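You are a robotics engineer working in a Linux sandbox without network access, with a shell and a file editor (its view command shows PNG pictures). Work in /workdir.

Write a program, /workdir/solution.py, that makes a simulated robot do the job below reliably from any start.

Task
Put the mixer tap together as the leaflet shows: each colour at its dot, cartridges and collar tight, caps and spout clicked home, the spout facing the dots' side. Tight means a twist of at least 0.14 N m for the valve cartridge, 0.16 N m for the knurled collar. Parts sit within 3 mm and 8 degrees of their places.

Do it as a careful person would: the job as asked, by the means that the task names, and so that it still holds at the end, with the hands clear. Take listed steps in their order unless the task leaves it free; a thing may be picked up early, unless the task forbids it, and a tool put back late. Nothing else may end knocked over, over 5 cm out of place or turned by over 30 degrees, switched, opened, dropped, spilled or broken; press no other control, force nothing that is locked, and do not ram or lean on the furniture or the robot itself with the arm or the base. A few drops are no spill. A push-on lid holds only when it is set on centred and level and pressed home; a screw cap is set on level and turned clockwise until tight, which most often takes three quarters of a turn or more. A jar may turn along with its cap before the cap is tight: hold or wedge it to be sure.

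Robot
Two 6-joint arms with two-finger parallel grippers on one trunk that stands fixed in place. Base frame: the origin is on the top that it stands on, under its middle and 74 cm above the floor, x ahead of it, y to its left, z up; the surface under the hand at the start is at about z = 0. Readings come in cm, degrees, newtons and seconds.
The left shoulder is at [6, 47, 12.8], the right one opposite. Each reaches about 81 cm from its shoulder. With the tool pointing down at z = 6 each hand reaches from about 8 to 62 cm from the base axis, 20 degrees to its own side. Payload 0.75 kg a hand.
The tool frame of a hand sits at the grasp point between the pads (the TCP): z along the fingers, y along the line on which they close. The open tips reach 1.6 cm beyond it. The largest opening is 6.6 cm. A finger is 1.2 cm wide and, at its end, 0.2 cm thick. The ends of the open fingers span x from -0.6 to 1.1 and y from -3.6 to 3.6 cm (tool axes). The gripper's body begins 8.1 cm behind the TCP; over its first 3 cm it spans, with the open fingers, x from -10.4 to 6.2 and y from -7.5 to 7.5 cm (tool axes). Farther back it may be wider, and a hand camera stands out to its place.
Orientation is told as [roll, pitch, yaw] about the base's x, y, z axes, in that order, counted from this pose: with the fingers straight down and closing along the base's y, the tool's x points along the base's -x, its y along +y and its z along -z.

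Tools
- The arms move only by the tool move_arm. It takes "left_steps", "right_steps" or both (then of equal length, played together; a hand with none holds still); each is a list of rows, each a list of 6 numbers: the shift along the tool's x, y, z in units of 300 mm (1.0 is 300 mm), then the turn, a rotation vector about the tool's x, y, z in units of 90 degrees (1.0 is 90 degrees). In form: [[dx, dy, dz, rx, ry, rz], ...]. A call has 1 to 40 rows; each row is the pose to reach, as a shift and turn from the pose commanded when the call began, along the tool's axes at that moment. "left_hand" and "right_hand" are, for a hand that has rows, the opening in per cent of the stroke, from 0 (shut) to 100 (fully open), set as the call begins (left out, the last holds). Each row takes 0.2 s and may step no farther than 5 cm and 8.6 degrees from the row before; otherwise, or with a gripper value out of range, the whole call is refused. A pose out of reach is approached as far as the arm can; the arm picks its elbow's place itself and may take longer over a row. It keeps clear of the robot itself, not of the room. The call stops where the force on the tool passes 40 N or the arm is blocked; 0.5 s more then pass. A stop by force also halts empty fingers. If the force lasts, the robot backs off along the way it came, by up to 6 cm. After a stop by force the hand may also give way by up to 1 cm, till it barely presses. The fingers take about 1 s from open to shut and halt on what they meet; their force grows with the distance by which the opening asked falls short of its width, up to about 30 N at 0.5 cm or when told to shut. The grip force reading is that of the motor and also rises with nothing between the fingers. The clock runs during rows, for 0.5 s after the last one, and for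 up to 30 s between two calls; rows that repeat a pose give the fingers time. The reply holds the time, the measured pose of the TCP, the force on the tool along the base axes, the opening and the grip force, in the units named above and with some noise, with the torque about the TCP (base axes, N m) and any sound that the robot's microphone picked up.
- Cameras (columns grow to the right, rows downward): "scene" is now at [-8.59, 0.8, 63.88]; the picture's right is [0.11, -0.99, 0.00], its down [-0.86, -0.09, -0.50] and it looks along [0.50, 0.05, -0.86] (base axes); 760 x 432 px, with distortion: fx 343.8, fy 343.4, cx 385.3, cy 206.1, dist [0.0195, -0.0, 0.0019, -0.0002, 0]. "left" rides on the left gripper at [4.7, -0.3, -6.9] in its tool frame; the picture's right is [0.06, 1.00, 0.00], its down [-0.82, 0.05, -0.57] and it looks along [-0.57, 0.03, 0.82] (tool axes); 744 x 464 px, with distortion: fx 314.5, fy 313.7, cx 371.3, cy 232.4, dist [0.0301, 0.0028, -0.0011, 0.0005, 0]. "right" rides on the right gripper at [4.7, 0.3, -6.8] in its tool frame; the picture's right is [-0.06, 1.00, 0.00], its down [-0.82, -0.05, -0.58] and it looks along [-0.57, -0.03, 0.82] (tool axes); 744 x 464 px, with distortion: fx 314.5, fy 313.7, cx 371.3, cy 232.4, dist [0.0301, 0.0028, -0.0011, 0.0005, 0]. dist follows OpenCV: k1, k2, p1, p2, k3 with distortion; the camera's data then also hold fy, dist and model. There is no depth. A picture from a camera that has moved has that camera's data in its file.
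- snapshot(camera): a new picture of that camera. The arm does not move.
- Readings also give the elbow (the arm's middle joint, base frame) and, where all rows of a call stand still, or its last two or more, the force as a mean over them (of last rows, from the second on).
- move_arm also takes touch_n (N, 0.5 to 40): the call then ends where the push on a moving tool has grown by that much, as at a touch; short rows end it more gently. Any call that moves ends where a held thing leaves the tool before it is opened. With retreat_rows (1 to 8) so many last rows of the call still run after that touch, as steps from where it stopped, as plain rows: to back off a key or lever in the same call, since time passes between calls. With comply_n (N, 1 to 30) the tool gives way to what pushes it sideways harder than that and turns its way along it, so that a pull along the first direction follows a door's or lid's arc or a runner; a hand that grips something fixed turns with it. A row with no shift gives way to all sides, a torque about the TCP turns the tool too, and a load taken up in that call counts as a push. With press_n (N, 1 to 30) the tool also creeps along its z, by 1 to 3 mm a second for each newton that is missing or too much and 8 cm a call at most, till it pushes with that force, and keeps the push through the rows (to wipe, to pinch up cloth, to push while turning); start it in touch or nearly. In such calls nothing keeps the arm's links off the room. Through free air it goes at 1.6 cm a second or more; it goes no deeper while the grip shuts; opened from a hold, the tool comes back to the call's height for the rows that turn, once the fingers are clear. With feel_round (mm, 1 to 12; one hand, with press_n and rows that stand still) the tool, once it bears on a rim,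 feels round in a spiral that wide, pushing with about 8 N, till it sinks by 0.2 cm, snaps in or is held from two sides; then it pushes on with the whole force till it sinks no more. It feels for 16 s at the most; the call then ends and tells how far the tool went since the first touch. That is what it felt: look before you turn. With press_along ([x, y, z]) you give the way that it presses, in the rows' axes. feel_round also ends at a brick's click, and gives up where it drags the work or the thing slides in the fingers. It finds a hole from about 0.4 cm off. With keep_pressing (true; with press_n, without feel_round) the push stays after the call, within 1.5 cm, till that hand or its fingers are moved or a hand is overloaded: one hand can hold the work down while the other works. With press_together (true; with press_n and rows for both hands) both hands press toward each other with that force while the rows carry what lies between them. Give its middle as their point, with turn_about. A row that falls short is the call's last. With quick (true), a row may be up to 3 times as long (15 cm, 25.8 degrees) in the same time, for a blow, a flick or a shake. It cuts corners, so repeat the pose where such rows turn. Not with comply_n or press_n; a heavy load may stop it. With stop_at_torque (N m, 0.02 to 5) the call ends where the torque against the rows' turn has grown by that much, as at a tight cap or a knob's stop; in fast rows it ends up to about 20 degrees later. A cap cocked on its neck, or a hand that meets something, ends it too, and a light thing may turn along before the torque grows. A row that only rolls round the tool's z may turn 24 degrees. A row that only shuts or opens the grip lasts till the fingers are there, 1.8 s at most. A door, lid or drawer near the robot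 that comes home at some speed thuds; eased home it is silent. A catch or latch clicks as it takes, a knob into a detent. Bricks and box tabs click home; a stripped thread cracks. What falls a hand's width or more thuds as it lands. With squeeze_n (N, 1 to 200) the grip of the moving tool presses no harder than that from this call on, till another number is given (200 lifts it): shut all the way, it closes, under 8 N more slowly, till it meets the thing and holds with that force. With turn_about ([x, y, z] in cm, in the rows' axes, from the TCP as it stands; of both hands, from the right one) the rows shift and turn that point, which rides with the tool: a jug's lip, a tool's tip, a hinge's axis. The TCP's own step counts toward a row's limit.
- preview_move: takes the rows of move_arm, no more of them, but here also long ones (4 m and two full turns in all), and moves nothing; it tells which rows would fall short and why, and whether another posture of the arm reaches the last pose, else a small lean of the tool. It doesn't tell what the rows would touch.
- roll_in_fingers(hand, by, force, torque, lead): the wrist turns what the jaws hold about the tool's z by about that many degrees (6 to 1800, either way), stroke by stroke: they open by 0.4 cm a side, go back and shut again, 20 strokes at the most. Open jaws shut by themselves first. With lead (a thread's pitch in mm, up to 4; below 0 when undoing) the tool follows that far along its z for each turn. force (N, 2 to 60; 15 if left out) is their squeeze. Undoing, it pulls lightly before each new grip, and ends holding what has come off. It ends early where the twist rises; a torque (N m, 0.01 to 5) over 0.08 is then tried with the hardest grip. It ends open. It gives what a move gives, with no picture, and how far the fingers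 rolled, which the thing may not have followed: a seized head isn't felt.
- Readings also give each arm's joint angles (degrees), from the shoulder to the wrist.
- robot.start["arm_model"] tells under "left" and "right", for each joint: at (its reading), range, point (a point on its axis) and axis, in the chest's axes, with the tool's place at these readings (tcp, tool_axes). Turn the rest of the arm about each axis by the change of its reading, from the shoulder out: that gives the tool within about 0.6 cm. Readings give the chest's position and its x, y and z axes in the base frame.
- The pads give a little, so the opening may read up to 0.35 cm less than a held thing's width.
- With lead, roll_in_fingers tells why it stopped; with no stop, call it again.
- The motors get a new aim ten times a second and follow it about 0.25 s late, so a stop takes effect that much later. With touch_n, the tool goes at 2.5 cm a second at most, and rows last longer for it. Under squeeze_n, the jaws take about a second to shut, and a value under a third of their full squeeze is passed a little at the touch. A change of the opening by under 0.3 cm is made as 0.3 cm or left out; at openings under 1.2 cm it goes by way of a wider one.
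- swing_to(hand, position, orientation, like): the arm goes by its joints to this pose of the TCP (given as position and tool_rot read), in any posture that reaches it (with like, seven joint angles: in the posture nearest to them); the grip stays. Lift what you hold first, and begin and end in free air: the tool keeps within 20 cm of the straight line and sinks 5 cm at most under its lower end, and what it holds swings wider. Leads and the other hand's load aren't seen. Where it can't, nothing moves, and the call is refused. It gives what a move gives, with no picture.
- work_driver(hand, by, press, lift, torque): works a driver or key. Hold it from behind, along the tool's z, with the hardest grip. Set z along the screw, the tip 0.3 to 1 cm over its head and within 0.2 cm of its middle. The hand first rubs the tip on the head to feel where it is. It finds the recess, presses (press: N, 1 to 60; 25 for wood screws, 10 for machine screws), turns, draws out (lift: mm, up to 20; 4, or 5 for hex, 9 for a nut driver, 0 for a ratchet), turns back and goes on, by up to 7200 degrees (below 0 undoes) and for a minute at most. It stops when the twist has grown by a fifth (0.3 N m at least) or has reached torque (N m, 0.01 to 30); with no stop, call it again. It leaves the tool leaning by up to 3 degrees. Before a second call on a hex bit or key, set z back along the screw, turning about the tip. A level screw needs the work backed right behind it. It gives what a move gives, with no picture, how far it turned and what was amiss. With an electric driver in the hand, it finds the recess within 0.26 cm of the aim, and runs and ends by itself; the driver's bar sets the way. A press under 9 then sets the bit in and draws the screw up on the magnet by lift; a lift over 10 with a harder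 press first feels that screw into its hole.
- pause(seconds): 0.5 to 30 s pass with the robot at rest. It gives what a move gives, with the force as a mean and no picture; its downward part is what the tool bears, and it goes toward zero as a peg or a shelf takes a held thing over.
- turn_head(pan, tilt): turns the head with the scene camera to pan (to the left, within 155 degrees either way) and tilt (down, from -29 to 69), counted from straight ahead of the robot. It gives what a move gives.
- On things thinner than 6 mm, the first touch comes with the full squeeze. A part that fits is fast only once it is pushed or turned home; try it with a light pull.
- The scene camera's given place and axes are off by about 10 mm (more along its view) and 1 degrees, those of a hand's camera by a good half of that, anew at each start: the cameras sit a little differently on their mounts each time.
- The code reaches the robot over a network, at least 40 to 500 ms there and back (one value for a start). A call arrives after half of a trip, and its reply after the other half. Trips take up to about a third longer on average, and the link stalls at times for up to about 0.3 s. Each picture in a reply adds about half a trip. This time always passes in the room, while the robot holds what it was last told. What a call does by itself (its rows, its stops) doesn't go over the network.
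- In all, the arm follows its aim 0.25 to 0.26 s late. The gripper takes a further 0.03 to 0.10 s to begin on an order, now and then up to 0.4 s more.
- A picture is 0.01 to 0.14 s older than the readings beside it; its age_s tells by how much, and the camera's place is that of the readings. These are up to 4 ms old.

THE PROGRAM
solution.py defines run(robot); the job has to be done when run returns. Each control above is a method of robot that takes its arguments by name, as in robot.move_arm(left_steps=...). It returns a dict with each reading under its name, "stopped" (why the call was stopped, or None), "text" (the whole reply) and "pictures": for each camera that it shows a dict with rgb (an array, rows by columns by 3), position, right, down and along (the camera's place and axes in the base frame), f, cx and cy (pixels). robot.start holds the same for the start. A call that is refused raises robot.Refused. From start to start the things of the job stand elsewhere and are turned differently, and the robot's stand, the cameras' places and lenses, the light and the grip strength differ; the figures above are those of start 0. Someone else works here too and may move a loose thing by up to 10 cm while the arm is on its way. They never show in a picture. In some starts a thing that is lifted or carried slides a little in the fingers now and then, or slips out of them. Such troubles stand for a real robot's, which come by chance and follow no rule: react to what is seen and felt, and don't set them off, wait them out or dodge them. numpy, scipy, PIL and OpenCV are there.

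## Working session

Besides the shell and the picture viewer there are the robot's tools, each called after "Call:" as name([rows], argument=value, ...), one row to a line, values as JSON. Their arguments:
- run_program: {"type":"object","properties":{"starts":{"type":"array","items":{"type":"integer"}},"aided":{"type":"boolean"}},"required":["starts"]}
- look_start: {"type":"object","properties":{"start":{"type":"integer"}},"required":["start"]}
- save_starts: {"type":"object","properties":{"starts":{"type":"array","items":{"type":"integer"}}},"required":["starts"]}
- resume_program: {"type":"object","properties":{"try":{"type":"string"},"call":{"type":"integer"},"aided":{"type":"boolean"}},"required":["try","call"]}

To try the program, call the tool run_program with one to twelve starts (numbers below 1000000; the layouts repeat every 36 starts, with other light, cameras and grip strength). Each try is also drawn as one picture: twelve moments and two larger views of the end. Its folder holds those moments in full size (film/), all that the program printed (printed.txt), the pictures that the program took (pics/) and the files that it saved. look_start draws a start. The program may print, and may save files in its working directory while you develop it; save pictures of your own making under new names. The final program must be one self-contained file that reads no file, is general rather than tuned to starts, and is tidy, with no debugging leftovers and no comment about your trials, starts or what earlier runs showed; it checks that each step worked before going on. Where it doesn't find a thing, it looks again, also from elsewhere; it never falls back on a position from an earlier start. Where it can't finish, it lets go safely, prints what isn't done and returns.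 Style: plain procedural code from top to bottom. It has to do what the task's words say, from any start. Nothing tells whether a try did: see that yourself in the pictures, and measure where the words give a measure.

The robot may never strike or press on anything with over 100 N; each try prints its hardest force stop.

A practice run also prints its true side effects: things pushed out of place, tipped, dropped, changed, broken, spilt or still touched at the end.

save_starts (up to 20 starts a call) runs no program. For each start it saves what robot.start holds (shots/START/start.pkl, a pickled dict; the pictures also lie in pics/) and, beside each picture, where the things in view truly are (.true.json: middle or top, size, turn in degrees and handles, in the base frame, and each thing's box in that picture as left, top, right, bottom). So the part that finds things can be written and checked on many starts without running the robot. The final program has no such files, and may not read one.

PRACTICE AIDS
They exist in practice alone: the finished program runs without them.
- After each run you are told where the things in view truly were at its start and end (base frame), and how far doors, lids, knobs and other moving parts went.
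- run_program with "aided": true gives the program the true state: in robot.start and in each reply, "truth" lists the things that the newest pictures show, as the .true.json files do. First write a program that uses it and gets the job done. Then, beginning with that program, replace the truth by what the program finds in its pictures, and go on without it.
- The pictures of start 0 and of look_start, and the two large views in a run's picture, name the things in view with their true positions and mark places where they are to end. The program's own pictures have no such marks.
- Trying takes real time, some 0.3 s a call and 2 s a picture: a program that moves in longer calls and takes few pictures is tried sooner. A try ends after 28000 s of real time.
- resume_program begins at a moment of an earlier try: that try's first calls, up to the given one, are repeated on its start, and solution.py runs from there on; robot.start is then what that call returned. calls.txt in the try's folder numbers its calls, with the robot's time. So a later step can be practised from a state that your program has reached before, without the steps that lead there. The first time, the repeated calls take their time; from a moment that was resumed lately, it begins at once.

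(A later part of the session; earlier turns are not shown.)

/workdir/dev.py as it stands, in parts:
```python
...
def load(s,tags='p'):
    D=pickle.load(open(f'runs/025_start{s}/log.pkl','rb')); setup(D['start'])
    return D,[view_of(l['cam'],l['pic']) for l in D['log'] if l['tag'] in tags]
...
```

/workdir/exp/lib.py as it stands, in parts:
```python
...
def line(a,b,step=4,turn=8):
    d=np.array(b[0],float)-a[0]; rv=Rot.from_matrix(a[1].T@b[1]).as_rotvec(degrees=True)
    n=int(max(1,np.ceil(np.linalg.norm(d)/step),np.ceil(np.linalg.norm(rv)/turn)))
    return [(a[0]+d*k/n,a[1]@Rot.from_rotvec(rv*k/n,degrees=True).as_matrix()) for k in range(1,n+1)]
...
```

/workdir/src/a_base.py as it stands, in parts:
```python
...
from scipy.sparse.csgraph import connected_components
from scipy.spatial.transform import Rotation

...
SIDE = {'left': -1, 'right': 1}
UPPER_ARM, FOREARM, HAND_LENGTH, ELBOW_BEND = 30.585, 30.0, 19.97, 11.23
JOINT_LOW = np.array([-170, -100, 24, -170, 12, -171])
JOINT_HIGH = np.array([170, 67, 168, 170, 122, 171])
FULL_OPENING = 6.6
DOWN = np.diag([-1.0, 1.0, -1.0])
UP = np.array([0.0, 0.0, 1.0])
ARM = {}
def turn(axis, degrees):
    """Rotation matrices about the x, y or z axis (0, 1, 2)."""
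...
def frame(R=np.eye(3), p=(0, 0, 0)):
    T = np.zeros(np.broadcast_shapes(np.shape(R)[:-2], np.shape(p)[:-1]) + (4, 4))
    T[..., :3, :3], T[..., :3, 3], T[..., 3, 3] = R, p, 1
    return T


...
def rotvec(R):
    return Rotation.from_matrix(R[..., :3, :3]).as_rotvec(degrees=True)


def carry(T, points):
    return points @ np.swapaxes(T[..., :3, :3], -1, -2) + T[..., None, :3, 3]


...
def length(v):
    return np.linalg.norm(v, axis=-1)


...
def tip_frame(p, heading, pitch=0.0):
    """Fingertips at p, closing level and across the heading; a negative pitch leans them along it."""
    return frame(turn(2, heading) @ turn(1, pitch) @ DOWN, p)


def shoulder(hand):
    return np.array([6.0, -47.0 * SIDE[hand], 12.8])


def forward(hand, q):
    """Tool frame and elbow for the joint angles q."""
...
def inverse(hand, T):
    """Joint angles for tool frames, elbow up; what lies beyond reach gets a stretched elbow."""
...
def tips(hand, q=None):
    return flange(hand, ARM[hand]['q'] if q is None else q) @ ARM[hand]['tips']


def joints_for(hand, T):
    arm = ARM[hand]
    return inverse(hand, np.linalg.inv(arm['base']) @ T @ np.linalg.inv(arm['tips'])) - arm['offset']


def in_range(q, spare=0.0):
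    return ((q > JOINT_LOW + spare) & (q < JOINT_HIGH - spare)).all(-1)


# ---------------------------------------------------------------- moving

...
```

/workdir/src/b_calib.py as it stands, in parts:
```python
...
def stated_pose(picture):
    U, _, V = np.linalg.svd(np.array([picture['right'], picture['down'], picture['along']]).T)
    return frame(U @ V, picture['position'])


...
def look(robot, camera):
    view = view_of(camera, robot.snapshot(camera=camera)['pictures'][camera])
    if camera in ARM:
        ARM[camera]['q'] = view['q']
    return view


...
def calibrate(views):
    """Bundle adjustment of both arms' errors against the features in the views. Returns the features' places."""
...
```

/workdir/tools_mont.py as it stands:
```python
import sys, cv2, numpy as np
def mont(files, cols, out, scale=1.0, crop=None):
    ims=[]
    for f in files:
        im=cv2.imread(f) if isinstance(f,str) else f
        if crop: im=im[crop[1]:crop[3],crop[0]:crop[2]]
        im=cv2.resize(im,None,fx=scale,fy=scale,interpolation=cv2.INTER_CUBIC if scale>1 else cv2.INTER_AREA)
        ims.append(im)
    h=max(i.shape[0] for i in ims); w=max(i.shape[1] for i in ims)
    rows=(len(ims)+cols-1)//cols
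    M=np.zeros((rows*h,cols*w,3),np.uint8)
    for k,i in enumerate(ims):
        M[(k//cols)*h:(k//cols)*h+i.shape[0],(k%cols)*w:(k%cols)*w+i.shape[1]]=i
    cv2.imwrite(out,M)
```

```bash
cd /workdir
python3 - <<'EOF'
s=open('/workdir/src/a_base.py').read()
s=s[:s.index('# ---------------------------------------------------------------- moving')].rstrip()+'\n'
s=s.replace("JOINT_LOW = np.array([-170, -100, 24, -170, 12, -171])\nJOINT_HIGH = np.array([170, 67, 168, 170, 122, 171])","JOINT_LOW = np.array([-60, -100, 24, -150, 12, -170])\nJOINT_HIGH = np.array([74.5, 67, 168, 150, 122, 170])")
s=s.replace("from scipy.spatial.transform","from scipy.spatial import cKDTree\nfrom scipy.spatial.transform")
open('/workdir/src/a_base.py','w').write(s)
EOF
cat > src/e_move.py <<'EOF'


# ---------------------------------------------------------------- moving

def read_tool(hand, reply):
    R = Rotation.from_euler('xyz', reply[hand + '_tool_rot'], degrees=True).as_matrix() @ DOWN
    return frame(R, reply[hand + '_position'])


def take_readings(hand, reply):
    arm = ARM[hand]
    arm['q'] = inverse(hand, read_tool(hand, reply))
    arm['width'] = reply[hand + '_gripper_width']
    arm['heard'] += ''.join(line for line in reply['text'].splitlines() if line.startswith('heard'))


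def send(robot, hand, steps, **options):
    """One call of move_arm. Returns whether it ran to its end."""
    reply = robot.move_arm(**{hand + '_steps': steps}, **options)
    take_readings(hand, reply)
    ARM[hand]['twist'] = -reply[hand + '_wrist_torque'][2]
    if reply['stopped'] or 'out of reach' in reply['text']:
        note('STOP', hand, [l for l in reply['text'].splitlines() if not l.startswith(('left_', 'right_', 'time', 'chest', 'head'))])  # DEBUG
        ARM[hand]['command'] = ARM[hand]['q'].copy()
        return False
    return True


def follow(robot, hand, path, learn=True, **options):
    """Run through joint angles, one a row. Each command leads its joint by the joint's sag and friction."""
    arm = ARM[hand]
    at, way, lead, commands = arm['q'].copy(), np.zeros(6), arm['command'] - arm['q'], [arm['command']]
    for q in list(path) + [path[-1]]:
        moves = np.abs(q - at) > 0.03
        way, at = np.where(moves, np.sign(q - at), way), np.where(moves, q, at)
        lead = np.where(way != 0, arm['sag'] + way * arm['friction'], lead)
        old, new = forward(hand, np.array([commands[-1], at + lead]))[0]
        rows = int(max(length(new[:3, 3] - old[:3, 3]) / 4.2, length(rotvec(new @ np.linalg.inv(old))) / 7.6)) + 1
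        commands += list(np.linspace(commands[-1], at + lead, rows + 1)[1:])
    poses = forward(hand, np.array(commands))[0]
    for first in range(0, len(poses) - 1, 40):
        steps = np.linalg.inv(poses[first]) @ poses[first + 1:first + 41]
        if not send(robot, hand, np.c_[steps[:, :3, 3] / 30, rotvec(steps) / 90].tolist(), **options):
            return False
    arm['command'] = commands[-1]
    if learn:
        error = np.clip(at - arm['q'], -0.7, 0.7) * (way != 0)
        arm['sag'] += 0.7 * error
        arm['friction'] = np.clip(arm['friction'] + 0.12 * error * way, 0.05, 1.2)
    return True


def straight(hand, start, goal, step):
    """Joint angles along the straight way between two fingertip frames."""
    move = np.r_[goal[:3, 3] - start[:3, 3], rotvec(goal @ np.linalg.inv(start))]
    share = np.linspace(0, 1, int(max(length(move[:3]) / step, length(move[3:]) / 6)) + 2)[1:, None]
    R = Rotation.from_rotvec(share * move[3:], degrees=True).as_matrix() @ start[:3, :3]
    return joints_for(hand, frame(R, start[:3, 3] + share * move[:3]))


def sweep(start, goal):
    return np.linspace(start, goal, int(np.abs(goal - start).max() / 6) + 2)[1:]


def slide(robot, hand, goal, step=0.6, **options):
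    """Move straight. The shoulder sticks and slips, so the forearm's roll takes over its smallest moves."""
    path = straight(hand, tips(hand), goal, step)
    spared = path[:, 0] - ARM[hand]['q'][0]
    if np.abs(spared).max() < 0.25:
        shoulder_way, roll_way = tips(hand, path[-1] + 0.01 * np.eye(6)[[0, 3]])[:, :3, 3] - goal[:3, 3]
        path[:, 0] -= spared
        path[:, 3] += spared * (shoulder_way @ roll_way) / (roll_way @ roll_way)
    return follow(robot, hand, path, **options)


def jaws(robot, hand, width, squeeze=200):
    return send(robot, hand, [[0] * 6], squeeze_n=squeeze, **{hand + '_hand': 100 * min(width / FULL_OPENING, 1)})


def aloft(hand, reach, bearing, height, heading, pitch):
    """Joint angles for a pose that is told from the shoulder, alike for both arms."""
    place = shoulder(hand) * [1, 1, 0] + reach * turn(2, SIDE[hand] * bearing)[:, 0] + height * UP
    return joints_for(hand, tip_frame(place, SIDE[hand] * (bearing + heading), pitch))
EOF
cat > src/f_job.py <<'EOF'


# ---------------------------------------------------------------- the job

PARKED = (24, 8, 22, 0, 0)
LOOKOUTS = [PARKED, (33, 20, 20, -30, 15), (44, 15, 23, 0, -5), (42, 40, 22, 10, -10), (44, 60, 21, -10, 0),
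            (38, 68, 20, -40, -10), (38, 55, 20, -100, -10), (32, 30, 20, -120, 0), (30, 45, 21, -50, 25),
            (28, 40, 20, 50, -25), (34, 68, 20, 70, 10), (27, 62, 20, 150, 0), (36, 10, 20, 150, -10)]


def begin(robot):
    for hand in SIDE:
        mount = np.linalg.inv(read_tool(hand, robot.start)) @ stated_pose(robot.start['pictures'][hand])
        ARM[hand] = {'base': np.eye(4), 'offset': np.zeros(6), 'tips': frame(p=[0.38, 0, 1.6]), 'heard': '',
                     'stated mount': mount, 'mount': mount, 'sag': np.array([0, -0.5, -0.3, 0, -0.1, 0]),
                     'friction': np.array([0.2, 0.55, 0.43, 0.2, 0.25, 0.2])}
        take_readings(hand, robot.start)
        ARM[hand]['command'] = ARM[hand]['q'].copy()
        follow(robot, hand, sweep(ARM[hand]['q'], aloft(hand, *PARKED)))


def survey(robot):
    """Pictures of the whole table by both hands, from above everything that stands on it."""
    views = []
    for hand in SIDE:
        for lookout in LOOKOUTS:
            follow(robot, hand, sweep(ARM[hand]['q'], aloft(hand, *lookout)))
            views.append(look(robot, hand))
        follow(robot, hand, sweep(ARM[hand]['q'], aloft(hand, *PARKED)))
    return views
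EOF
cat > exp/dbg.py <<'EOF'


import pickle  # DEBUG
np.set_printoptions(precision=2, suppress=True, linewidth=220)
DEBUG = {}
def note(*a):
    with open('notes.txt', 'a') as f: print(*a, file=f)
EOF
cat > exp/m14.py <<'EOF'
def run(robot):
    begin(robot); views=survey(robot)
    for v in views: v['rgb']=cv2.imencode('.png',v['rgb'])[1]
    note({h:(ARM[h]['sag'],ARM[h]['friction']) for h in ARM})
    pickle.dump(dict(views=views,arm=ARM),open('survey.pkl','wb'))
EOF
cat > t3.py <<'EOF'
from dev import *
A_,V,A,P,PP,truth=pickle.load(open('tmp/c0.pkl','rb')); ARM.update(A_)
for h in SIDE: ARM[h].update(base=np.eye(4),offset=np.zeros(6),mount=ARM[h]['stated mount'])
h='left'; Q=[aloft(h,*p) for p in LOOKOUTS+[PARKED]]
for p,a,b in zip(LOOKOUTS[1:]+[PARKED],Q,Q[1:]):
    q=sweep(a,b); T,E=forward(h,q)
    Pn=carry(T,np.array([[0,3.5,1.6],[0,-3.5,1.6],[6.2,0,-7.3],[-11,0,-9.5],[-11,0,-15],[0,7.7,-7.3],[0,-7.7,-7.3],[0,0,-20]])).reshape(-1,3)
    print(p,b.round(),'elbow %.0f zmin %.0f ymax %.0f pole %.0f leaf %.0f'%(E[:,1].max(),Pn[:,2].min(),Pn[:,1].max(),length(Pn[:,:2]).min(),(36+.78*Pn[:,2]-Pn[:,0])[Pn[:,2]<31].min()),in_range(q,1).all())
EOF
python3 t3.py; cat src/a_base.py src/b_calib.py src/e_move.py src/f_job.py exp/dbg.py exp/m14.py > solution.py
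```

```text
(33, 20, 20, -30, 15) [ 16.   5.  88.   7. 101.  26.] elbow 47 zmin 20 ymax 50 pole 47 leaf 7 True
(44, 15, 23, 0, -5) [15. 13. 69. -0. 93.  0.] elbow 45 zmin 20 ymax 44 pole 50 leaf 4 True
(42, 40, 22, 10, -10) [ 39.   5.  82.   2.  82. -11.] elbow 43 zmin 22 ymax 39 pole 35 leaf 5 True
(44, 60, 21, -10, 0) [60. 17. 67. -0. 95. 10.] elbow 40 zmin 21 ymax 23 pole 23 leaf 14 True
(38, 68, 20, -40, -10) [72. -1. 94. -7. 80. 44.] elbow 42 zmin 20 ymax 19 pole 17 leaf 23 True
(38, 55, 20, -100, -10) [ 60.   5.  86. -10.  91. 105.] elbow 42 zmin 20 ymax 22 pole 18 leaf 21 True
(32, 30, 20, -120, 0) [ 29.  -8. 101.  -0.  87. 119.] elbow 46 zmin 20 ymax 42 pole 28 leaf 14 True
(30, 45, 21, -50, 25) [ 34.   2.  92.  16. 105.  40.] elbow 46 zmin 20 ymax 42 pole 36 leaf 14 True
(28, 40, 20, 50, -25) [ 23. -24. 119.  24.  75. -71.] elbow 50 zmin 19 ymax 38 pole 34 leaf 15 True
(34, 68, 20, 70, 10) [ 74.  -1.  94.  -9.  91. -64.] elbow 49 zmin 20 ymax 36 pole 10 leaf 21 False
(27, 62, 20, 150, 0) [  62.  -17.  111.   -0.   87. -150.] elbow 50 zmin 20 ymax 30 pole 11 leaf 31 True
(36, 10, 20, 150, -10) [   8.    6.   86.    5.   97. -152.] elbow 49 zmin 20 ymax 48 pole 24 leaf 9 True
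(24, 8, 22, 0, 0) [  8. -22. 110.  -0.  91.  -0.] elbow 48 zmin 20 ymax 51 pole 46 leaf 10 True
```

```bash
cd /workdir && sed -i 's/(34, 68, 20, 70, 10)/(36, 64, 20, 65, 10)/' src/f_job.py && sed -i "s/dict(views=views,arm=ARM)/dict(views=views,arm=ARM,truth=robot.start.get('truth'),scene=robot.start['pictures']['scene'])/" exp/m14.py && cat src/a_base.py src/b_calib.py src/e_move.py src/f_job.py exp/dbg.py exp/m14.py > solution.py; (for i in $(seq 1 60); do echo $(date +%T) $(free -m | awk 'NR==2{print $3}') $(pgrep -c python); sleep 10; done > tmp/mem.txt &)
```

```text
(no output)
```

Call:
run_program(starts=[1,2,3,4,5,6,7,8,9,15], aided=true)

```text
start 1: the program ran to its end; ended at 91 s after 56 calls; force stops 0; side effects: none; picture: runs/031_start1/film.png
truly, at the start (base frame, cm): seat seal middle [13.8, 26.6, 0.4], turned 27.0 degrees; base ring middle [26.1, 37.1, 0.4], turned 127.0 degrees; valve shroud middle [7.6, 10.5, 1.7], turned 115.0 degrees; cross handle middle [26.0, 29.2, 0.8], turned 90.0 degrees; seat seal middle [17.5, -23.0, 0.4], turned 62.0 degrees; base ring middle [17.2, -1.9, 0.4], turned 167.0 degrees; valve shroud middle [40.2, -17.2, 1.7], turned -117.0 degrees; cross handle middle [49.8, -29.3, 0.8], turned 85.0 degrees; flow strainer middle [38.0, 36.8, 0.4], turned 150.0 degrees; spout bush middle [39.8, -41.7, 0.7], turned 63.0 degrees; spout seal middle [33.2, 28.8, 0.4], turned -150.0 degrees; valve cartridge middle [39.9, 9.8, 1.4], turned 63.0 degrees; index cap middle [21.9, -12.0, 0.6], turned -13.0 degrees; valve cartridge middle [34.5, 18.4, 1.4], turned -78.0 degrees; index cap middle [17.1, 5.8, 0.6], turned 148.0 degrees; knurled collar middle [23.8, 16.8, 0.9], turned -22.0 degrees
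truly, at the end (base frame, cm): seat seal middle [13.8, 26.6, 0.4], turned 27.0 degrees; base ring middle [26.1, 37.1, 0.4], turned 127.0 degrees; valve shroud middle [7.6, 10.5, 1.7], turned 115.0 degrees; cross handle middle [26.0, 29.2, 0.8], turned 90.0 degrees; seat seal middle [17.5, -23.0, 0.4], turned 62.0 degrees; base ring middle [17.2, -1.9, 0.4], turned 167.0 degrees; valve shroud middle [40.2, -17.2, 1.7], turned -117.0 degrees; cross handle middle [49.8, -29.3, 0.8], turned 85.0 degrees; flow strainer middle [38.0, 36.8, 0.4], turned 150.0 degrees; spout bush middle [39.8, -41.7, 0.7], turned 63.0 degrees; spout seal middle [33.2, 28.8, 0.4], turned -150.0 degrees; valve cartridge middle [39.9, 9.8, 1.4], turned 63.0 degrees; index cap middle [21.9, -12.0, 0.6], turned -13.0 degrees; valve cartridge middle [34.5, 18.4, 1.4], turned -78.0 degrees; index cap middle [17.1, 5.8, 0.6], turned 148.0 degrees; knurled collar middle [23.8, 16.8, 0.9], turned -22.0 degrees

start 2: the program ran to its end; ended at 89 s after 56 calls; force stops 0; side effects: none; picture: runs/031_start2/film.png
truly, at the start (base frame, cm): seat seal middle [25.8, 6.0, 0.4], turned -113.0 degrees; base ring middle [21.3, 14.2, 0.4], turned -25.0 degrees; valve shroud middle [14.6, 32.4, 1.7], turned 8.0 degrees; cross handle middle [37.3, 48.8, 0.8], turned -95.0 degrees; seat seal middle [21.9, -1.6, 0.4], turned 43.0 degrees; base ring middle [11.8, 4.9, 0.4], turned -149.0 degrees; valve shroud middle [49.4, -7.3, 1.7], turned 20.0 degrees; cross handle middle [26.9, -15.8, 0.8], turned -41.0 degrees; flow strainer middle [20.0, 21.3, 0.4], turned -161.0 degrees; spout bush middle [26.4, -2.9, 0.7], turned 4.0 degrees; spout seal middle [38.3, 28.6, 0.4],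 turned 12.0 degrees; valve cartridge middle [49.1, 28.8, 1.4], turned -107.0 degrees; index cap middle [14.2, -8.9, 0.6], turned 90.0 degrees; valve cartridge middle [55.0, 41.1, 1.4], turned 22.0 degrees; index cap middle [31.4, 22.0, 0.6], turned -12.0 degrees; knurled collar middle [24.3, 30.6, 0.9], turned 114.0 degrees
truly, at the end (base frame, cm): seat seal middle [25.8, 6.0, 0.4], turned -113.0 degrees; base ring middle [21.3, 14.2, 0.4], turned -25.0 degrees; valve shroud middle [14.6, 32.4, 1.7], turned 8.0 degrees; cross handle middle [37.3, 48.8, 0.8], turned -95.0 degrees; seat seal middle [21.9, -1.6, 0.4], turned 43.0 degrees; base ring middle [11.8, 4.9, 0.4], turned -149.0 degrees; valve shroud middle [49.4, -7.3, 1.7], turned 20.0 degrees; cross handle middle [26.9, -15.8, 0.8], turned -41.0 degrees; flow strainer middle [20.0, 21.3, 0.4], turned -161.0 degrees; spout bush middle [26.4, -2.9, 0.7], turned 4.0 degrees; spout seal middle [38.3, 28.6, 0.4], turned 12.0 degrees; valve cartridge middle [49.1, 28.8, 1.4], turned -107.0 degrees; index cap middle [14.2, -8.9, 0.6], turned 90.0 degrees; valve cartridge middle [55.0, 41.1, 1.4], turned 22.0 degrees; index cap middle [31.4, 22.0, 0.6], turned -12.0 degrees; knurled collar middle [24.3, 30.6, 0.9], turned 114.0 degrees

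start 3: the program ran to its end; ended at 96 s after 56 calls; force stops 0; side effects: none; picture: runs/031_start3/film.png
truly, at the start (base frame, cm): seat seal middle [17.6, 12.7, 0.4], turned -127.0 degrees; base ring middle [8.1, 30.8, 0.4], turned 179.0 degrees; valve shroud middle [54.3, 33.6, 1.7], turned 74.0 degrees; cross handle middle [22.3, 20.5, 0.8], turned 82.0 degrees; seat seal middle [15.8, 19.2, 0.4], turned -2.0 degrees; base ring middle [21.2, -30.9, 0.4], turned 109.0 degrees; valve shroud middle [1.4, -25.5, 1.7], turned 16.0 degrees; cross handle middle [35.9, -14.6, 0.8], turned 136.0 degrees; flow strainer middle [43.8, -9.3, 0.4], turned -63.0 degrees; spout bush middle [37.4, -27.0, 0.7], turned 8.0 degrees; spout seal middle [26.6, 33.4, 0.4], turned 107.0 degrees; valve cartridge middle [48.5, 21.5, 1.4], turned -65.0 degrees; index cap middle [18.2, -18.0, 0.6], turned -5.0 degrees; valve cartridge middle [39.3, 40.9, 1.4], turned 72.0 degrees; index cap middle [43.9, 15.8, 0.6], turned -150.0 degrees; knurled collar middle [31.1, 27.1, 0.9], turned -69.0 degrees
truly, at the end (base frame, cm): seat seal middle [17.6, 12.7, 0.4], turned -127.0 degrees; base ring middle [8.1, 30.8, 0.4], turned 179.0 degrees; valve shroud middle [54.3, 33.6, 1.7], turned 74.0 degrees; cross handle middle [22.3, 20.5, 0.8], turned 82.0 degrees; seat seal middle [15.8, 19.2, 0.4], turned -2.0 degrees; base ring middle [21.2, -30.9, 0.4], turned 109.0 degrees; valve shroud middle [1.4, -25.5, 1.7], turned 16.0 degrees; cross handle middle [35.9, -14.6, 0.8], turned 136.0 degrees; flow strainer middle [43.8, -9.3, 0.4], turned -63.0 degrees; spout bush middle [37.4, -27.0, 0.7], turned 8.0 degrees; spout seal middle [26.6, 33.4, 0.4], turned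 107.0 degrees; valve cartridge middle [48.5, 21.5, 1.4], turned -65.0 degrees; index cap middle [18.2, -18.0, 0.6], turned -5.0 degrees; valve cartridge middle [39.3, 40.9, 1.4], turned 72.0 degrees; index cap middle [43.9, 15.8, 0.6], turned -150.0 degrees; knurled collar middle [31.1, 27.1, 0.9], turned -69.0 degrees

start 4: the program ran to its end; ended at 89 s after 56 calls; force stops 0; side effects: none; picture: runs/031_start4/film.png
truly, at the start (base frame, cm): seat seal middle [16.6, 29.8, 0.4], turned 30.0 degrees; base ring middle [19.7, 60.2, 0.4], turned 13.0 degrees; valve shroud middle [12.1, 15.4, 1.7], turned 166.0 degrees; cross handle middle [36.0, 57.5, 0.8], turned 43.0 degrees; seat seal middle [42.9, 7.1, 0.4], turned 109.0 degrees; base ring middle [12.8, -12.6, 0.4], turned 43.0 degrees; valve shroud middle [30.4, -22.6, 1.7], turned -63.0 degrees; cross handle middle [1.5, 11.2, 0.8], turned -141.0 degrees; flow strainer middle [21.4, 11.5, 0.4], turned 141.0 degrees; spout bush middle [39.9, 16.5, 0.7], turned 162.0 degrees; spout seal middle [39.5, 32.7, 0.4], turned -53.0 degrees; valve cartridge middle [25.5, 41.9, 1.4], turned 176.0 degrees; index cap middle [13.2, 3.5, 0.6], turned 100.0 degrees; valve cartridge middle [49.3, 53.8, 1.4], turned -14.0 degrees; index cap middle [-0.6, 36.0, 0.6], turned 68.0 degrees; knurled collar middle [23.7, 50.5, 0.9], turned 100.0 degrees
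truly, at the end (base frame, cm): seat seal middle [16.6, 29.8, 0.4], turned 30.0 degrees; base ring middle [19.7, 60.2, 0.4], turned 13.0 degrees; valve shroud middle [12.1, 15.4, 1.7], turned 166.0 degrees; cross handle middle [36.0, 57.5, 0.8], turned 43.0 degrees; seat seal middle [42.9, 7.1, 0.4], turned 109.0 degrees; base ring middle [12.8, -12.6, 0.4], turned 43.0 degrees; valve shroud middle [30.4, -22.6, 1.7], turned -63.0 degrees; cross handle middle [1.5, 11.2, 0.8], turned -141.0 degrees; flow strainer middle [21.4, 11.5, 0.4], turned 141.0 degrees; spout bush middle [39.9, 16.5, 0.7], turned 162.0 degrees; spout seal middle [39.5, 32.7, 0.4], turned -53.0 degrees; valve cartridge middle [25.5, 41.9, 1.4], turned 176.0 degrees; index cap middle [13.2, 3.5, 0.6], turned 100.0 degrees; valve cartridge middle [49.3, 53.8, 1.4], turned -14.0 degrees; index cap middle [-0.6, 36.0, 0.6], turned 68.0 degrees; knurled collar middle [23.7, 50.5, 0.9], turned 100.0 degrees

start 5: the program ran to its end; ended at 106 s after 56 calls; force stops 0; side effects: none; picture: runs/031_start5/film.png
truly, at the start (base frame, cm): seat seal middle [19.8, 19.5, 0.4], turned -52.0 degrees; base ring middle [59.1, 43.0, 0.4], turned 168.0 degrees; valve shroud middle [27.0, 30.3, 1.7], turned -124.0 degrees; cross handle middle [22.1, 39.1, 0.8], turned 90.0 degrees; seat seal middle [28.1, -22.4, 0.4], turned -39.0 degrees; base ring middle [11.9, 11.2, 0.4], turned -154.0 degrees; valve shroud middle [36.2, -28.3, 1.7], turned -160.0 degrees; cross handle middle [35.6, -6.6, 0.8], turned 110.0 degrees; flow strainer middle [32.8, 48.0, 0.4], turned 64.0 degrees; spout bush middle [6.1, -24.7, 0.7], turned -25.0 degrees; spout seal middle [47.0, 4.1, 0.4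], turned -62.0 degrees; valve cartridge middle [49.4, 31.9, 1.4], turned -65.0 degrees; index cap middle [40.6, -14.0, 0.6], turned 130.0 degrees; valve cartridge middle [40.0, 59.6, 1.4], turned 106.0 degrees; index cap middle [35.7, 30.3, 0.6], turned -11.0 degrees; knurled collar middle [48.0, 52.1, 0.9], turned 119.0 degrees
truly, at the end (base frame, cm): seat seal middle [19.8, 19.5, 0.4], turned -52.0 degrees; base ring middle [59.1, 43.0, 0.4], turned 168.0 degrees; valve shroud middle [27.0, 30.3, 1.7], turned -124.0 degrees; cross handle middle [22.1, 39.1, 0.8], turned 90.0 degrees; seat seal middle [28.1, -22.4, 0.4], turned -39.0 degrees; base ring middle [11.9, 11.2, 0.4], turned -154.0 degrees; valve shroud middle [36.2, -28.3, 1.7], turned -160.0 degrees; cross handle middle [35.6, -6.6, 0.8], turned 110.0 degrees; flow strainer middle [32.8, 48.0, 0.4], turned 64.0 degrees; spout bush middle [6.1, -24.7, 0.7], turned -25.0 degrees; spout seal middle [47.0, 4.1, 0.4], turned -62.0 degrees; valve cartridge middle [49.4, 31.9, 1.4], turned -65.0 degrees; index cap middle [40.6, -14.0, 0.6], turned 130.0 degrees; valve cartridge middle [40.0, 59.6, 1.4], turned 106.0 degrees; index cap middle [35.7, 30.3, 0.6], turned -11.0 degrees; knurled collar middle [48.0, 52.1, 0.9], turned 119.0 degrees

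start 6: the program ran to its end; ended at 88 s after 56 calls; force stops 0; side effects: none; picture: runs/031_start6/film.png
truly, at the start (base frame, cm): seat seal middle [14.9, 4.5, 0.4], turned -93.0 degrees; base ring middle [21.8, 41.6, 0.4], turned -54.0 degrees; valve shroud middle [51.1, 42.6, 1.7], turned -102.0 degrees; cross handle middle [36.7, 47.2, 0.8], turned -89.0 degrees; seat seal middle [11.2, -8.2, 0.4], turned -156.0 degrees; base ring middle [54.4, -29.6, 0.4], turned -170.0 degrees; valve shroud middle [46.7, -8.0, 1.7], turned -141.0 degrees; cross handle middle [10.3, -29.6, 0.8], turned -75.0 degrees; flow strainer middle [23.5, 19.9, 0.4], turned -87.0 degrees; spout bush middle [44.2, 15.8, 0.7], turned 31.0 degrees; spout seal middle [20.4, 26.1, 0.4], turned -137.0 degrees; valve cartridge middle [36.9, 24.1, 1.4], turned 22.0 degrees; index cap middle [26.9, -17.8, 0.6], turned -58.0 degrees; valve cartridge middle [50.0, 34.0, 1.4], turned 49.0 degrees; index cap middle [29.3, 30.0, 0.6], turned -9.0 degrees; knurled collar middle [37.7, 36.3, 0.9], turned -76.0 degrees
truly, at the end (base frame, cm): seat seal middle [14.9, 4.5, 0.4], turned -93.0 degrees; base ring middle [21.8, 41.6, 0.4], turned -54.0 degrees; valve shroud middle [51.1, 42.6, 1.7], turned -102.0 degrees; cross handle middle [36.7, 47.2, 0.8], turned -89.0 degrees; seat seal middle [11.2, -8.2, 0.4], turned -156.0 degrees; base ring middle [54.4, -29.6, 0.4], turned -170.0 degrees; valve shroud middle [46.7, -8.0, 1.7], turned -141.0 degrees; cross handle middle [10.3, -29.6, 0.8], turned -75.0 degrees; flow strainer middle [23.5, 19.9, 0.4], turned -87.0 degrees; spout bush middle [44.2, 15.8, 0.7], turned 31.0 degrees; spout seal middle [20.4,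 26.1, 0.4], turned -137.0 degrees; valve cartridge middle [36.9, 24.1, 1.4], turned 22.0 degrees; index cap middle [26.9, -17.8, 0.6], turned -58.0 degrees; valve cartridge middle [50.0, 34.0, 1.4], turned 49.0 degrees; index cap middle [29.3, 30.0, 0.6], turned -9.0 degrees; knurled collar middle [37.7, 36.3, 0.9], turned -76.0 degrees

start 7: the program ran to its end; ended at 96 s after 56 calls; force stops 0; side effects: none; picture: runs/031_start7/film.png
truly, at the start (base frame, cm): seat seal middle [34.9, 44.3, 0.4], turned -148.0 degrees; base ring middle [40.9, 2.0, 0.4], turned 34.0 degrees; valve shroud middle [3.6, 32.3, 1.7], turned 130.0 degrees; cross handle middle [13.4, 14.9, 0.8], turned -162.0 degrees; seat seal middle [41.1, -5.5, 0.4], turned 161.0 degrees; base ring middle [0.0, -16.7, 0.4], turned -168.0 degrees; valve shroud middle [41.9, -13.0, 1.7], turned 160.0 degrees; cross handle middle [3.9, -32.1, 0.8], turned 172.0 degrees; flow strainer middle [14.3, 5.6, 0.4], turned 45.0 degrees; spout bush middle [26.7, -20.8, 0.7], turned 119.0 degrees; spout seal middle [16.1, -13.3, 0.4], turned -54.0 degrees; valve cartridge middle [44.2, 9.9, 1.4], turned -91.0 degrees; index cap middle [25.8, -29.5, 0.6], turned 38.0 degrees; valve cartridge middle [44.5, 31.3, 1.3], turned 52.0 degrees; index cap middle [9.4, 22.8, 0.6], turned -55.0 degrees; knurled collar middle [26.9, 25.7, 0.9], turned -68.0 degrees
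truly, at the end (base frame, cm): seat seal middle [34.9, 44.3, 0.4], turned -148.0 degrees; base ring middle [40.9, 2.0, 0.4], turned 34.0 degrees; valve shroud middle [3.6, 32.3, 1.7], turned 130.0 degrees; cross handle middle [13.4, 14.9, 0.8], turned -162.0 degrees; seat seal middle [41.1, -5.5, 0.4], turned 161.0 degrees; base ring middle [0.0, -16.7, 0.4], turned -168.0 degrees; valve shroud middle [41.9, -13.0, 1.7], turned 160.0 degrees; cross handle middle [3.9, -32.1, 0.8], turned 172.0 degrees; flow strainer middle [14.3, 5.6, 0.4], turned 45.0 degrees; spout bush middle [26.7, -20.8, 0.7], turned 119.0 degrees; spout seal middle [16.1, -13.3, 0.4], turned -54.0 degrees; valve cartridge middle [44.2, 9.9, 1.4], turned -91.0 degrees; index cap middle [25.8, -29.5, 0.6], turned 38.0 degrees; valve cartridge middle [44.5, 31.3, 1.3], turned 52.0 degrees; index cap middle [9.4, 22.8, 0.6], turned -55.0 degrees; knurled collar middle [26.9, 25.7, 0.9], turned -68.0 degrees

start 8: the program ran to its end; ended at 89 s after 56 calls; force stops 0; side effects: none; picture: runs/031_start8/film.png
truly, at the start (base frame, cm): seat seal middle [19.2, 11.8, 0.4], turned -80.0 degrees; base ring middle [60.5, 34.6, 0.4], turned 81.0 degrees; valve shroud middle [46.9, 7.8, 1.7], turned 132.0 degrees; cross handle middle [19.1, 39.5, 0.8], turned -159.0 degrees; seat seal middle [43.0, -9.2, 0.4], turned 136.0 degrees; base ring middle [18.7, -35.0, 0.4], turned 112.0 degrees; valve shroud middle [24.5, -22.0, 1.7], turned -116.0 degrees; cross handle middle [21.1, -8.4, 0.8], turned -23.0 degrees; flow strainer middle [44.5, 1.1, 0.4], turned -56.0 degrees; spout bush middle [13.7, -19.5, 0.7], turned 123.0 degrees; spout seal middle [11.6, 21.1,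 0.4], turned 117.0 degrees; valve cartridge middle [49.0, 18.3, 1.4], turned -118.0 degrees; index cap middle [35.0, -17.1, 0.6], turned 115.0 degrees; valve cartridge middle [49.4, 27.9, 1.4], turned -140.0 degrees; index cap middle [21.9, 22.8, 0.6], turned -110.0 degrees; knurled collar middle [30.3, 24.6, 0.9], turned 96.0 degrees
truly, at the end (base frame, cm): seat seal middle [19.2, 11.8, 0.4], turned -80.0 degrees; base ring middle [60.5, 34.6, 0.4], turned 81.0 degrees; valve shroud middle [46.9, 7.8, 1.7], turned 132.0 degrees; cross handle middle [19.1, 39.5, 0.8], turned -159.0 degrees; seat seal middle [43.0, -9.2, 0.4], turned 136.0 degrees; base ring middle [18.7, -35.0, 0.4], turned 112.0 degrees; valve shroud middle [24.5, -22.0, 1.7], turned -116.0 degrees; cross handle middle [21.1, -8.4, 0.8], turned -23.0 degrees; flow strainer middle [44.5, 1.1, 0.4], turned -56.0 degrees; spout bush middle [13.7, -19.5, 0.7], turned 123.0 degrees; spout seal middle [11.6, 21.1, 0.4], turned 117.0 degrees; valve cartridge middle [49.0, 18.3, 1.4], turned -118.0 degrees; index cap middle [35.0, -17.1, 0.6], turned 115.0 degrees; valve cartridge middle [49.4, 27.9, 1.4], turned -140.0 degrees; index cap middle [21.9, 22.8, 0.6], turned -110.0 degrees; knurled collar middle [30.3, 24.6, 0.9], turned 96.0 degrees

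start 9: the program ran to its end; ended at 86 s after 56 calls; force stops 0; side effects: none; picture: runs/031_start9/film.png
truly, at the start (base frame, cm): seat seal middle [29.3, 44.8, 0.4], turned 54.0 degrees; base ring middle [6.8, 12.9, 0.4], turned 96.0 degrees; valve shroud middle [24.2, 25.2, 1.7], turned -104.0 degrees; cross handle middle [37.2, 21.6, 0.8], turned -60.0 degrees; seat seal middle [25.1, -18.8, 0.4], turned -74.0 degrees; base ring middle [44.7, -10.5, 0.4], turned -144.0 degrees; valve shroud middle [23.1, -1.2, 1.7], turned -109.0 degrees; cross handle middle [23.2, -11.5, 0.8], turned 65.0 degrees; flow strainer middle [39.8, 28.5, 0.4], turned 98.0 degrees; spout bush middle [52.3, -21.6, 0.7], turned -45.0 degrees; spout seal middle [24.6, 17.2, 0.4], turned -100.0 degrees; valve cartridge middle [43.6, 12.3, 1.4], turned -48.0 degrees; index cap middle [11.6, -12.5, 0.6], turned 91.0 degrees; valve cartridge middle [53.3, 30.4, 1.4], turned 97.0 degrees; index cap middle [20.5, 15.3, 0.6], turned -92.0 degrees; knurled collar middle [28.1, 36.5, 0.9], turned -55.0 degrees
truly, at the end (base frame, cm): seat seal middle [29.3, 44.8, 0.4], turned 54.0 degrees; base ring middle [6.8, 12.9, 0.4], turned 96.0 degrees; valve shroud middle [24.2, 25.2, 1.7], turned -104.0 degrees; cross handle middle [37.2, 21.6, 0.8], turned -60.0 degrees; seat seal middle [25.1, -18.8, 0.4], turned -74.0 degrees; base ring middle [44.7, -10.5, 0.4], turned -144.0 degrees; valve shroud middle [23.1, -1.2, 1.7], turned -109.0 degrees; cross handle middle [23.2, -11.5, 0.8], turned 65.0 degrees; flow strainer middle [39.8, 28.5, 0.4], turned 98.0 degrees; spout bush middle [52.3, -21.6, 0.7], turned -45.0 degrees; spout seal middle [24.6, 17.2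, 0.4], turned -100.0 degrees; valve cartridge middle [43.6, 12.3, 1.4], turned -48.0 degrees; index cap middle [11.6, -12.5, 0.6], turned 91.0 degrees; valve cartridge middle [53.3, 30.4, 1.4], turned 97.0 degrees; index cap middle [20.5, 15.3, 0.6], turned -92.0 degrees; knurled collar middle [28.1, 36.5, 0.9], turned -55.0 degrees

start 15: the program ran to its end; ended at 94 s after 56 calls; force stops 0; side effects: none; picture: runs/031_start15/film.png
truly, at the start (base frame, cm): seat seal middle [31.4, 32.5, 0.4], turned -173.0 degrees; base ring middle [45.2, 4.9, 0.4], turned -2.0 degrees; valve shroud middle [22.5, 47.7, 1.7], turned -82.0 degrees; cross handle middle [52.9, 42.8, 0.8], turned -1.0 degrees; seat seal middle [26.9, -13.6, 0.4], turned 121.0 degrees; base ring middle [23.9, 1.8, 0.4], turned 42.0 degrees; valve shroud middle [14.1, 2.3, 1.7], turned -150.0 degrees; cross handle middle [16.4, -34.5, 0.8], turned 34.0 degrees; flow strainer middle [21.5, 32.0, 0.4], turned -24.0 degrees; spout bush middle [50.0, -28.5, 0.7], turned -136.0 degrees; spout seal middle [25.8, 26.3, 0.4], turned -73.0 degrees; valve cartridge middle [39.5, 23.6, 2.9], turned -92.0 degrees; index cap middle [33.3, -19.7, 0.6], turned -4.0 degrees; valve cartridge middle [49.8, 24.8, 1.4], turned 107.0 degrees; index cap middle [7.8, 9.8, 0.6], turned 135.0 degrees; knurled collar middle [40.4, 31.3, 0.9], turned -73.0 degrees
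truly, at the end (base frame, cm): seat seal middle [31.4, 32.5, 0.4], turned -173.0 degrees; base ring middle [45.2, 4.9, 0.4], turned -2.0 degrees; valve shroud middle [22.5, 47.7, 1.7], turned -82.0 degrees; cross handle middle [52.9, 42.8, 0.8], turned -1.0 degrees; seat seal middle [26.9, -13.6, 0.4], turned 121.0 degrees; base ring middle [23.9, 1.8, 0.4], turned 42.0 degrees; valve shroud middle [14.1, 2.3, 1.7], turned -150.0 degrees; cross handle middle [16.4, -34.5, 0.8], turned 34.0 degrees; flow strainer middle [21.5, 32.0, 0.4], turned -24.0 degrees; spout bush middle [50.0, -28.5, 0.7], turned -136.0 degrees; spout seal middle [25.8, 26.3, 0.4], turned -73.0 degrees; valve cartridge middle [39.5, 23.6, 2.9], turned -92.0 degrees; index cap middle [33.3, -19.7, 0.6], turned -4.0 degrees; valve cartridge middle [49.8, 24.8, 1.4], turned 107.0 degrees; index cap middle [7.8, 9.8, 0.6], turned 135.0 degrees; knurled collar middle [40.4, 31.3, 0.9], turned -73.0 degrees
```

```bash
cd /workdir && sort -k2 -n tmp/mem.txt | tail -2; cat > exp/m13.py <<'EOF'
def run(robot):
    begin(robot)
    for h in SIDE:
        def prev(qs,tag):
            c=ARM[h]['command']; steps=np.linalg.inv(forward(h,c)[0])@forward(h,np.array(qs))[0]
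            try: r=robot.preview_move(**{h+'_steps':np.c_[steps[:,:3,3]/30,rotvec(steps)/90].tolist()}); t=r['text']
            except Exception as e: t='EXC '+str(e)
            note(h,tag,t)
        follow(robot,h,sweep(ARM[h]['q'],aloft(h,28,60,20,0,0)))
        for r,z in ((28,20),(18,1),(24,1),(34,1)):
            prev([aloft(h,r,az,z,0,0) for az in range(61,178,3)],(r,z))
        for az in (85,100,120,140): prev([aloft(h,20,az,1,0,0)],('single',az))
        prev([aloft(h,28,az,20,0,0) for az in range(60,-100,-5)],'neg')
        follow(robot,h,sweep(ARM[h]['q'],aloft(h,*PARKED)))
    for h,p in (('right',[2,-25,12]),('right',[-3,-30,12])):
        try:
            r=robot.swing_to(hand=h,position=p,orientation=[0,0,100]); note(r['text'])
        except Exception as e: note('EXC',e)
    robot.snapshot(camera='scene')
EOF
cat src/a_base.py src/b_calib.py src/e_move.py src/f_job.py exp/dbg.py exp/m13.py > solution.py
```

```text
03:46:31 1086 21
03:46:41 1133 21
```

Call:
run_program(starts=[4])

```text
start 4: the program ran to its end; ended at 17 s after 27 calls; force stops 0; side effects: none; picture: runs/032_start4/film.png
truly, at the start (base frame, cm): seat seal middle [16.6, 29.8, 0.4], turned 30.0 degrees; base ring middle [19.7, 60.2, 0.4], turned 13.0 degrees; valve shroud middle [12.1, 15.4, 1.7], turned 166.0 degrees; cross handle middle [36.0, 57.5, 0.8], turned 43.0 degrees; seat seal middle [42.9, 7.1, 0.4], turned 109.0 degrees; base ring middle [12.8, -12.6, 0.4], turned 43.0 degrees; valve shroud middle [30.4, -22.6, 1.7], turned -63.0 degrees; cross handle middle [1.5, 11.2, 0.8], turned -141.0 degrees; flow strainer middle [21.4, 11.5, 0.4], turned 141.0 degrees; spout bush middle [39.9, 16.5, 0.7], turned 162.0 degrees; spout seal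 middle [39.5, 32.7, 0.4], turned -53.0 degrees; valve cartridge middle [25.5, 41.9, 1.4], turned 176.0 degrees; index cap middle [13.2, 3.5, 0.6], turned 100.0 degrees; valve cartridge middle [49.3, 53.8, 1.4], turned -14.0 degrees; index cap middle [-0.6, 36.0, 0.6], turned 68.0 degrees; knurled collar middle [23.7, 50.5, 0.9], turned 100.0 degrees
truly, at the end (base frame, cm): seat seal middle [16.6, 29.8, 0.4], turned 30.0 degrees; base ring middle [19.7, 60.2, 0.4], turned 13.0 degrees; valve shroud middle [12.1, 15.4, 1.7], turned 166.0 degrees; cross handle middle [36.0, 57.5, 0.8], turned 43.0 degrees; seat seal middle [42.9, 7.1, 0.4], turned 109.0 degrees; base ring middle [12.8, -12.6, 0.4], turned 43.0 degrees; valve shroud middle [30.4, -22.6, 1.7], turned -63.0 degrees; cross handle middle [1.5, 11.2, 0.8], turned -141.0 degrees; flow strainer middle [21.4, 11.5, 0.4], turned 141.0 degrees; spout bush middle [39.9, 16.5, 0.7], turned 162.0 degrees; spout seal middle [39.5, 32.7, 0.4], turned -53.0 degrees; valve cartridge middle [25.5, 41.9, 1.4], turned 176.0 degrees; index cap middle [13.2, 3.5, 0.6], turned 100.0 degrees; valve cartridge middle [49.3, 53.8, 1.4], turned -14.0 degrees; index cap middle [-0.6, 36.0, 0.6], turned 68.0 degrees; knurled collar middle [23.7, 50.5, 0.9], turned 100.0 degrees
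```

```bash
cd /workdir && cut -c1-420 runs/032_start4/notes.txt | sed -E 's/row ([0-9]+), ([0-9]+, )+([0-9]+)/row \1..\3/'
```

```text
left (28, 20) left hand would fall short: row 7..39 (row 7: the arm would meet the robot's body; short by 1.3 cm and 2.0 degrees; no clear posture reaches the last pose from here)
left (18, 1) left hand would fall short: row 7..39 (row 7: the arm would meet the robot's body; short by 0.7 cm and 2.0 degrees; no clear posture reaches the last pose from here)
left (24, 1) left hand would fall short: row 7..39 (row 7: the arm would meet the robot's body; short by 0.9 cm and 2.0 degrees; no clear posture reaches the last pose from here)
left (34, 1) left hand would fall short: row 7..39 (row 7: the arm would meet the robot's body; short by 1.2 cm and 2.0 degrees; no clear posture reaches the last pose from here)
left ('single', 85) left hand would fall short: row 1 (row 1: the arm would meet the robot's body; short by 6.1 cm and 7.0 degrees; no clear posture reaches the last pose from here; it does with the tool turned by [-1.0, 15.0, 0.0] degrees about the base axes)
left ('single', 100) left hand would fall short: row 1 (row 1: the arm would meet the robot's body; short by 13.2 cm and 20.0 degrees; no clear posture reaches the last pose from here; it does with the tool turned by [5.0, 30.0, 0.0] degrees about the base axes)
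left ('single', 120) left hand would fall short: row 1 (row 1: the arm would meet the robot's body; short by 20.3 cm and 38.0 degrees; no clear posture reaches the last pose from here)
left ('single', 140) left hand would fall short: row 1 (row 1: the arm would meet the robot's body; short by 25.9 cm and 56.0 degrees; no clear posture reaches the last pose from here)
left neg left hand would fall short: row 27..32 (row 27: the arm would meet the robot's body; short by 2.5 cm and 5.0 degrees; no clear posture reaches the last pose from here)
right (28, 20) right hand would fall short: row 7..39 (row 7: the arm would meet the robot's body; short by 1.4 cm and 3.0 degrees; no clear posture reaches the last pose from here)
right (18, 1) right hand would fall short: row 7..39 (row 7: the arm would meet the robot's body; short by 0.6 cm and 2.0 degrees; no clear posture reaches the last pose from here)
right (24, 1) right hand would fall short: row 7..39 (row 7: the arm would meet the robot's body; short by 0.9 cm and 2.0 degrees; no clear posture reaches the last pose from here)
right (34, 1) right hand would fall short: row 7..39 (row 7: the arm would meet the robot's body; short by 1.2 cm and 2.0 degrees; no clear posture reaches the last pose from here)
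right ('single', 85) right hand would fall short: row 1 (row 1: the arm would meet the robot's body; short by 6.3 cm and 7.0 degrees; no clear posture reaches the last pose from here; it does with the tool turned by [-10.0, 11.0, 0.0] degrees about the base axes)
right ('single', 100) right hand would fall short: row 1 (row 1: the arm would meet the robot's body; short by 13.5 cm and 20.0 degrees; no clear posture reaches the last pose from here; it does with the tool turned by [-5.0, 30.0, 0.0] degrees about the base axes)
right ('single', 120) right hand would fall short: row 1 (row 1: the arm would meet the robot's body; short by 20.4 cm and 38.0 degrees; no clear posture reaches the last pose from here)
right ('single', 140) right hand would fall short: row 1 (row 1: the arm would meet the robot's body; short by 26.1 cm and 56.0 degrees; no clear posture reaches the last pose from here)
right neg right hand would fall short: row 27..32 (row 27: the arm would meet the robot's body; short by 2.6 cm and 5.0 degrees; no clear posture reaches the last pose from here)
EXC it found no way there; nothing moved
EXC it found no way there; nothing moved
```

```bash
cd /workdir
cat >> dev.py <<'EOF'
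def note(*a): print(*a)
def load31(s):
    D=pickle.load(open(f'runs/031_start{s}/survey.pkl','rb')); ARM.clear(); ARM.update(D['arm'])
    for v in D['views']: v['rgb']=cv2.imdecode(v['rgb'],1)
    return D['views'],D['truth']
S31=[1,2,3,4,5,6,7,8,9,15]
def pack(V): return [dict({k:x for k,x in v.items() if k not in('edges','colours','clear')},rgb=cv2.imencode('.png',v['rgb'])[1]) for v in V]
def unpack(V): return [dict(v,rgb=cv2.imdecode(v['rgb'],1)) for v in V]
def loadk(s,tag='k'):
    D=pickle.load(open(f'tmp/{tag}{s}.pkl','rb')); ARM.clear(); ARM.update(D['arm']); D['views']=unpack(D['views']); return D
EOF
cat > t1.py <<'EOF'
from dev import *
for s in S31[int(sys.argv[1])::2]:
    V,truth=load31(s); t=time.time(); P=calibrate(V)
    print(s,'%.0fs'%(time.time()-t),len(P),(np.abs(P[:,2])<.5).sum(),np.bincount(DEBUG['seen_in'],minlength=26),'med %.2f'%np.median(DEBUG['error']))
    pickle.dump(dict(arm=ARM,views=pack(V),truth=truth,P=P,x=DEBUG['x']),open(f'tmp/k{s}.pkl','wb'))
EOF
export OMP_NUM_THREADS=1 OPENBLAS_NUM_THREADS=1; python3 t1.py 0 > tmp/o0.txt & python3 t1.py 1 > tmp/o1.txt; wait; cat tmp/o0.txt tmp/o1.txt
```

```text
1 15s 182 6 [  4   3  21  99  57 107   9   1  20  28   6   0   0   3   2  29 139  97 135   4   0  22  20   1   0   0] med 0.22
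3 13s 181 25 [ 10  22  16 118  69 120  27  11  22  15   0   0   0   3   3  14  96  75 117  12   1   0   5   0   0   0] med 0.19
5 14s 205 12 [ 58  47  44  98  41 112  44   5   1  14   5   0   0   0   0   0 145 121 162   2   0   0   6   0   0   0] med 0.19
7 12s 343 28 [ 10  20  64 212 161 231  55  18  77 104  36   5   0   2   2   9 154 147 185   8   2   0   0   0   0   0] med 0.21
9 13s 294 23 [  9  17  29 151  88 155  24   5  70  66  14   2   0   0   0   0 206 167 234   5   0   0  34   1   0   0] med 0.22
2 14s 252 28 [  5   5   5 135 107 164   8   0   6  33  23   0   0   3   3   0 178 159 202   8   3   0   8  26   2   0] med 0.17
4 15s 268 5 [106 110 177 202  55 113 107  57  93  56   0   0   0   0   0   0  69  87  71   3   0   0   0   0   0   0] med 0.27
6 11s 344 12 [  8   6  68 228 139 255   8   2  37  62   2   0   0   0   3   7 240 194 268  20   2   9  13   0   0   0] med 0.21
8 14s 209 5 [  9   4  13 140  78 157  21   0  17  35   0   0   0   0   0  24 129  94 163   0   0   0   4   1   0   0] med 0.20
15 16s 290 18 [ 19   8  11 171 113 206   3   0   7  39   1   1   0   0   0   0 203 162 248   5   0   0  12   7   0   0] med 0.19
```

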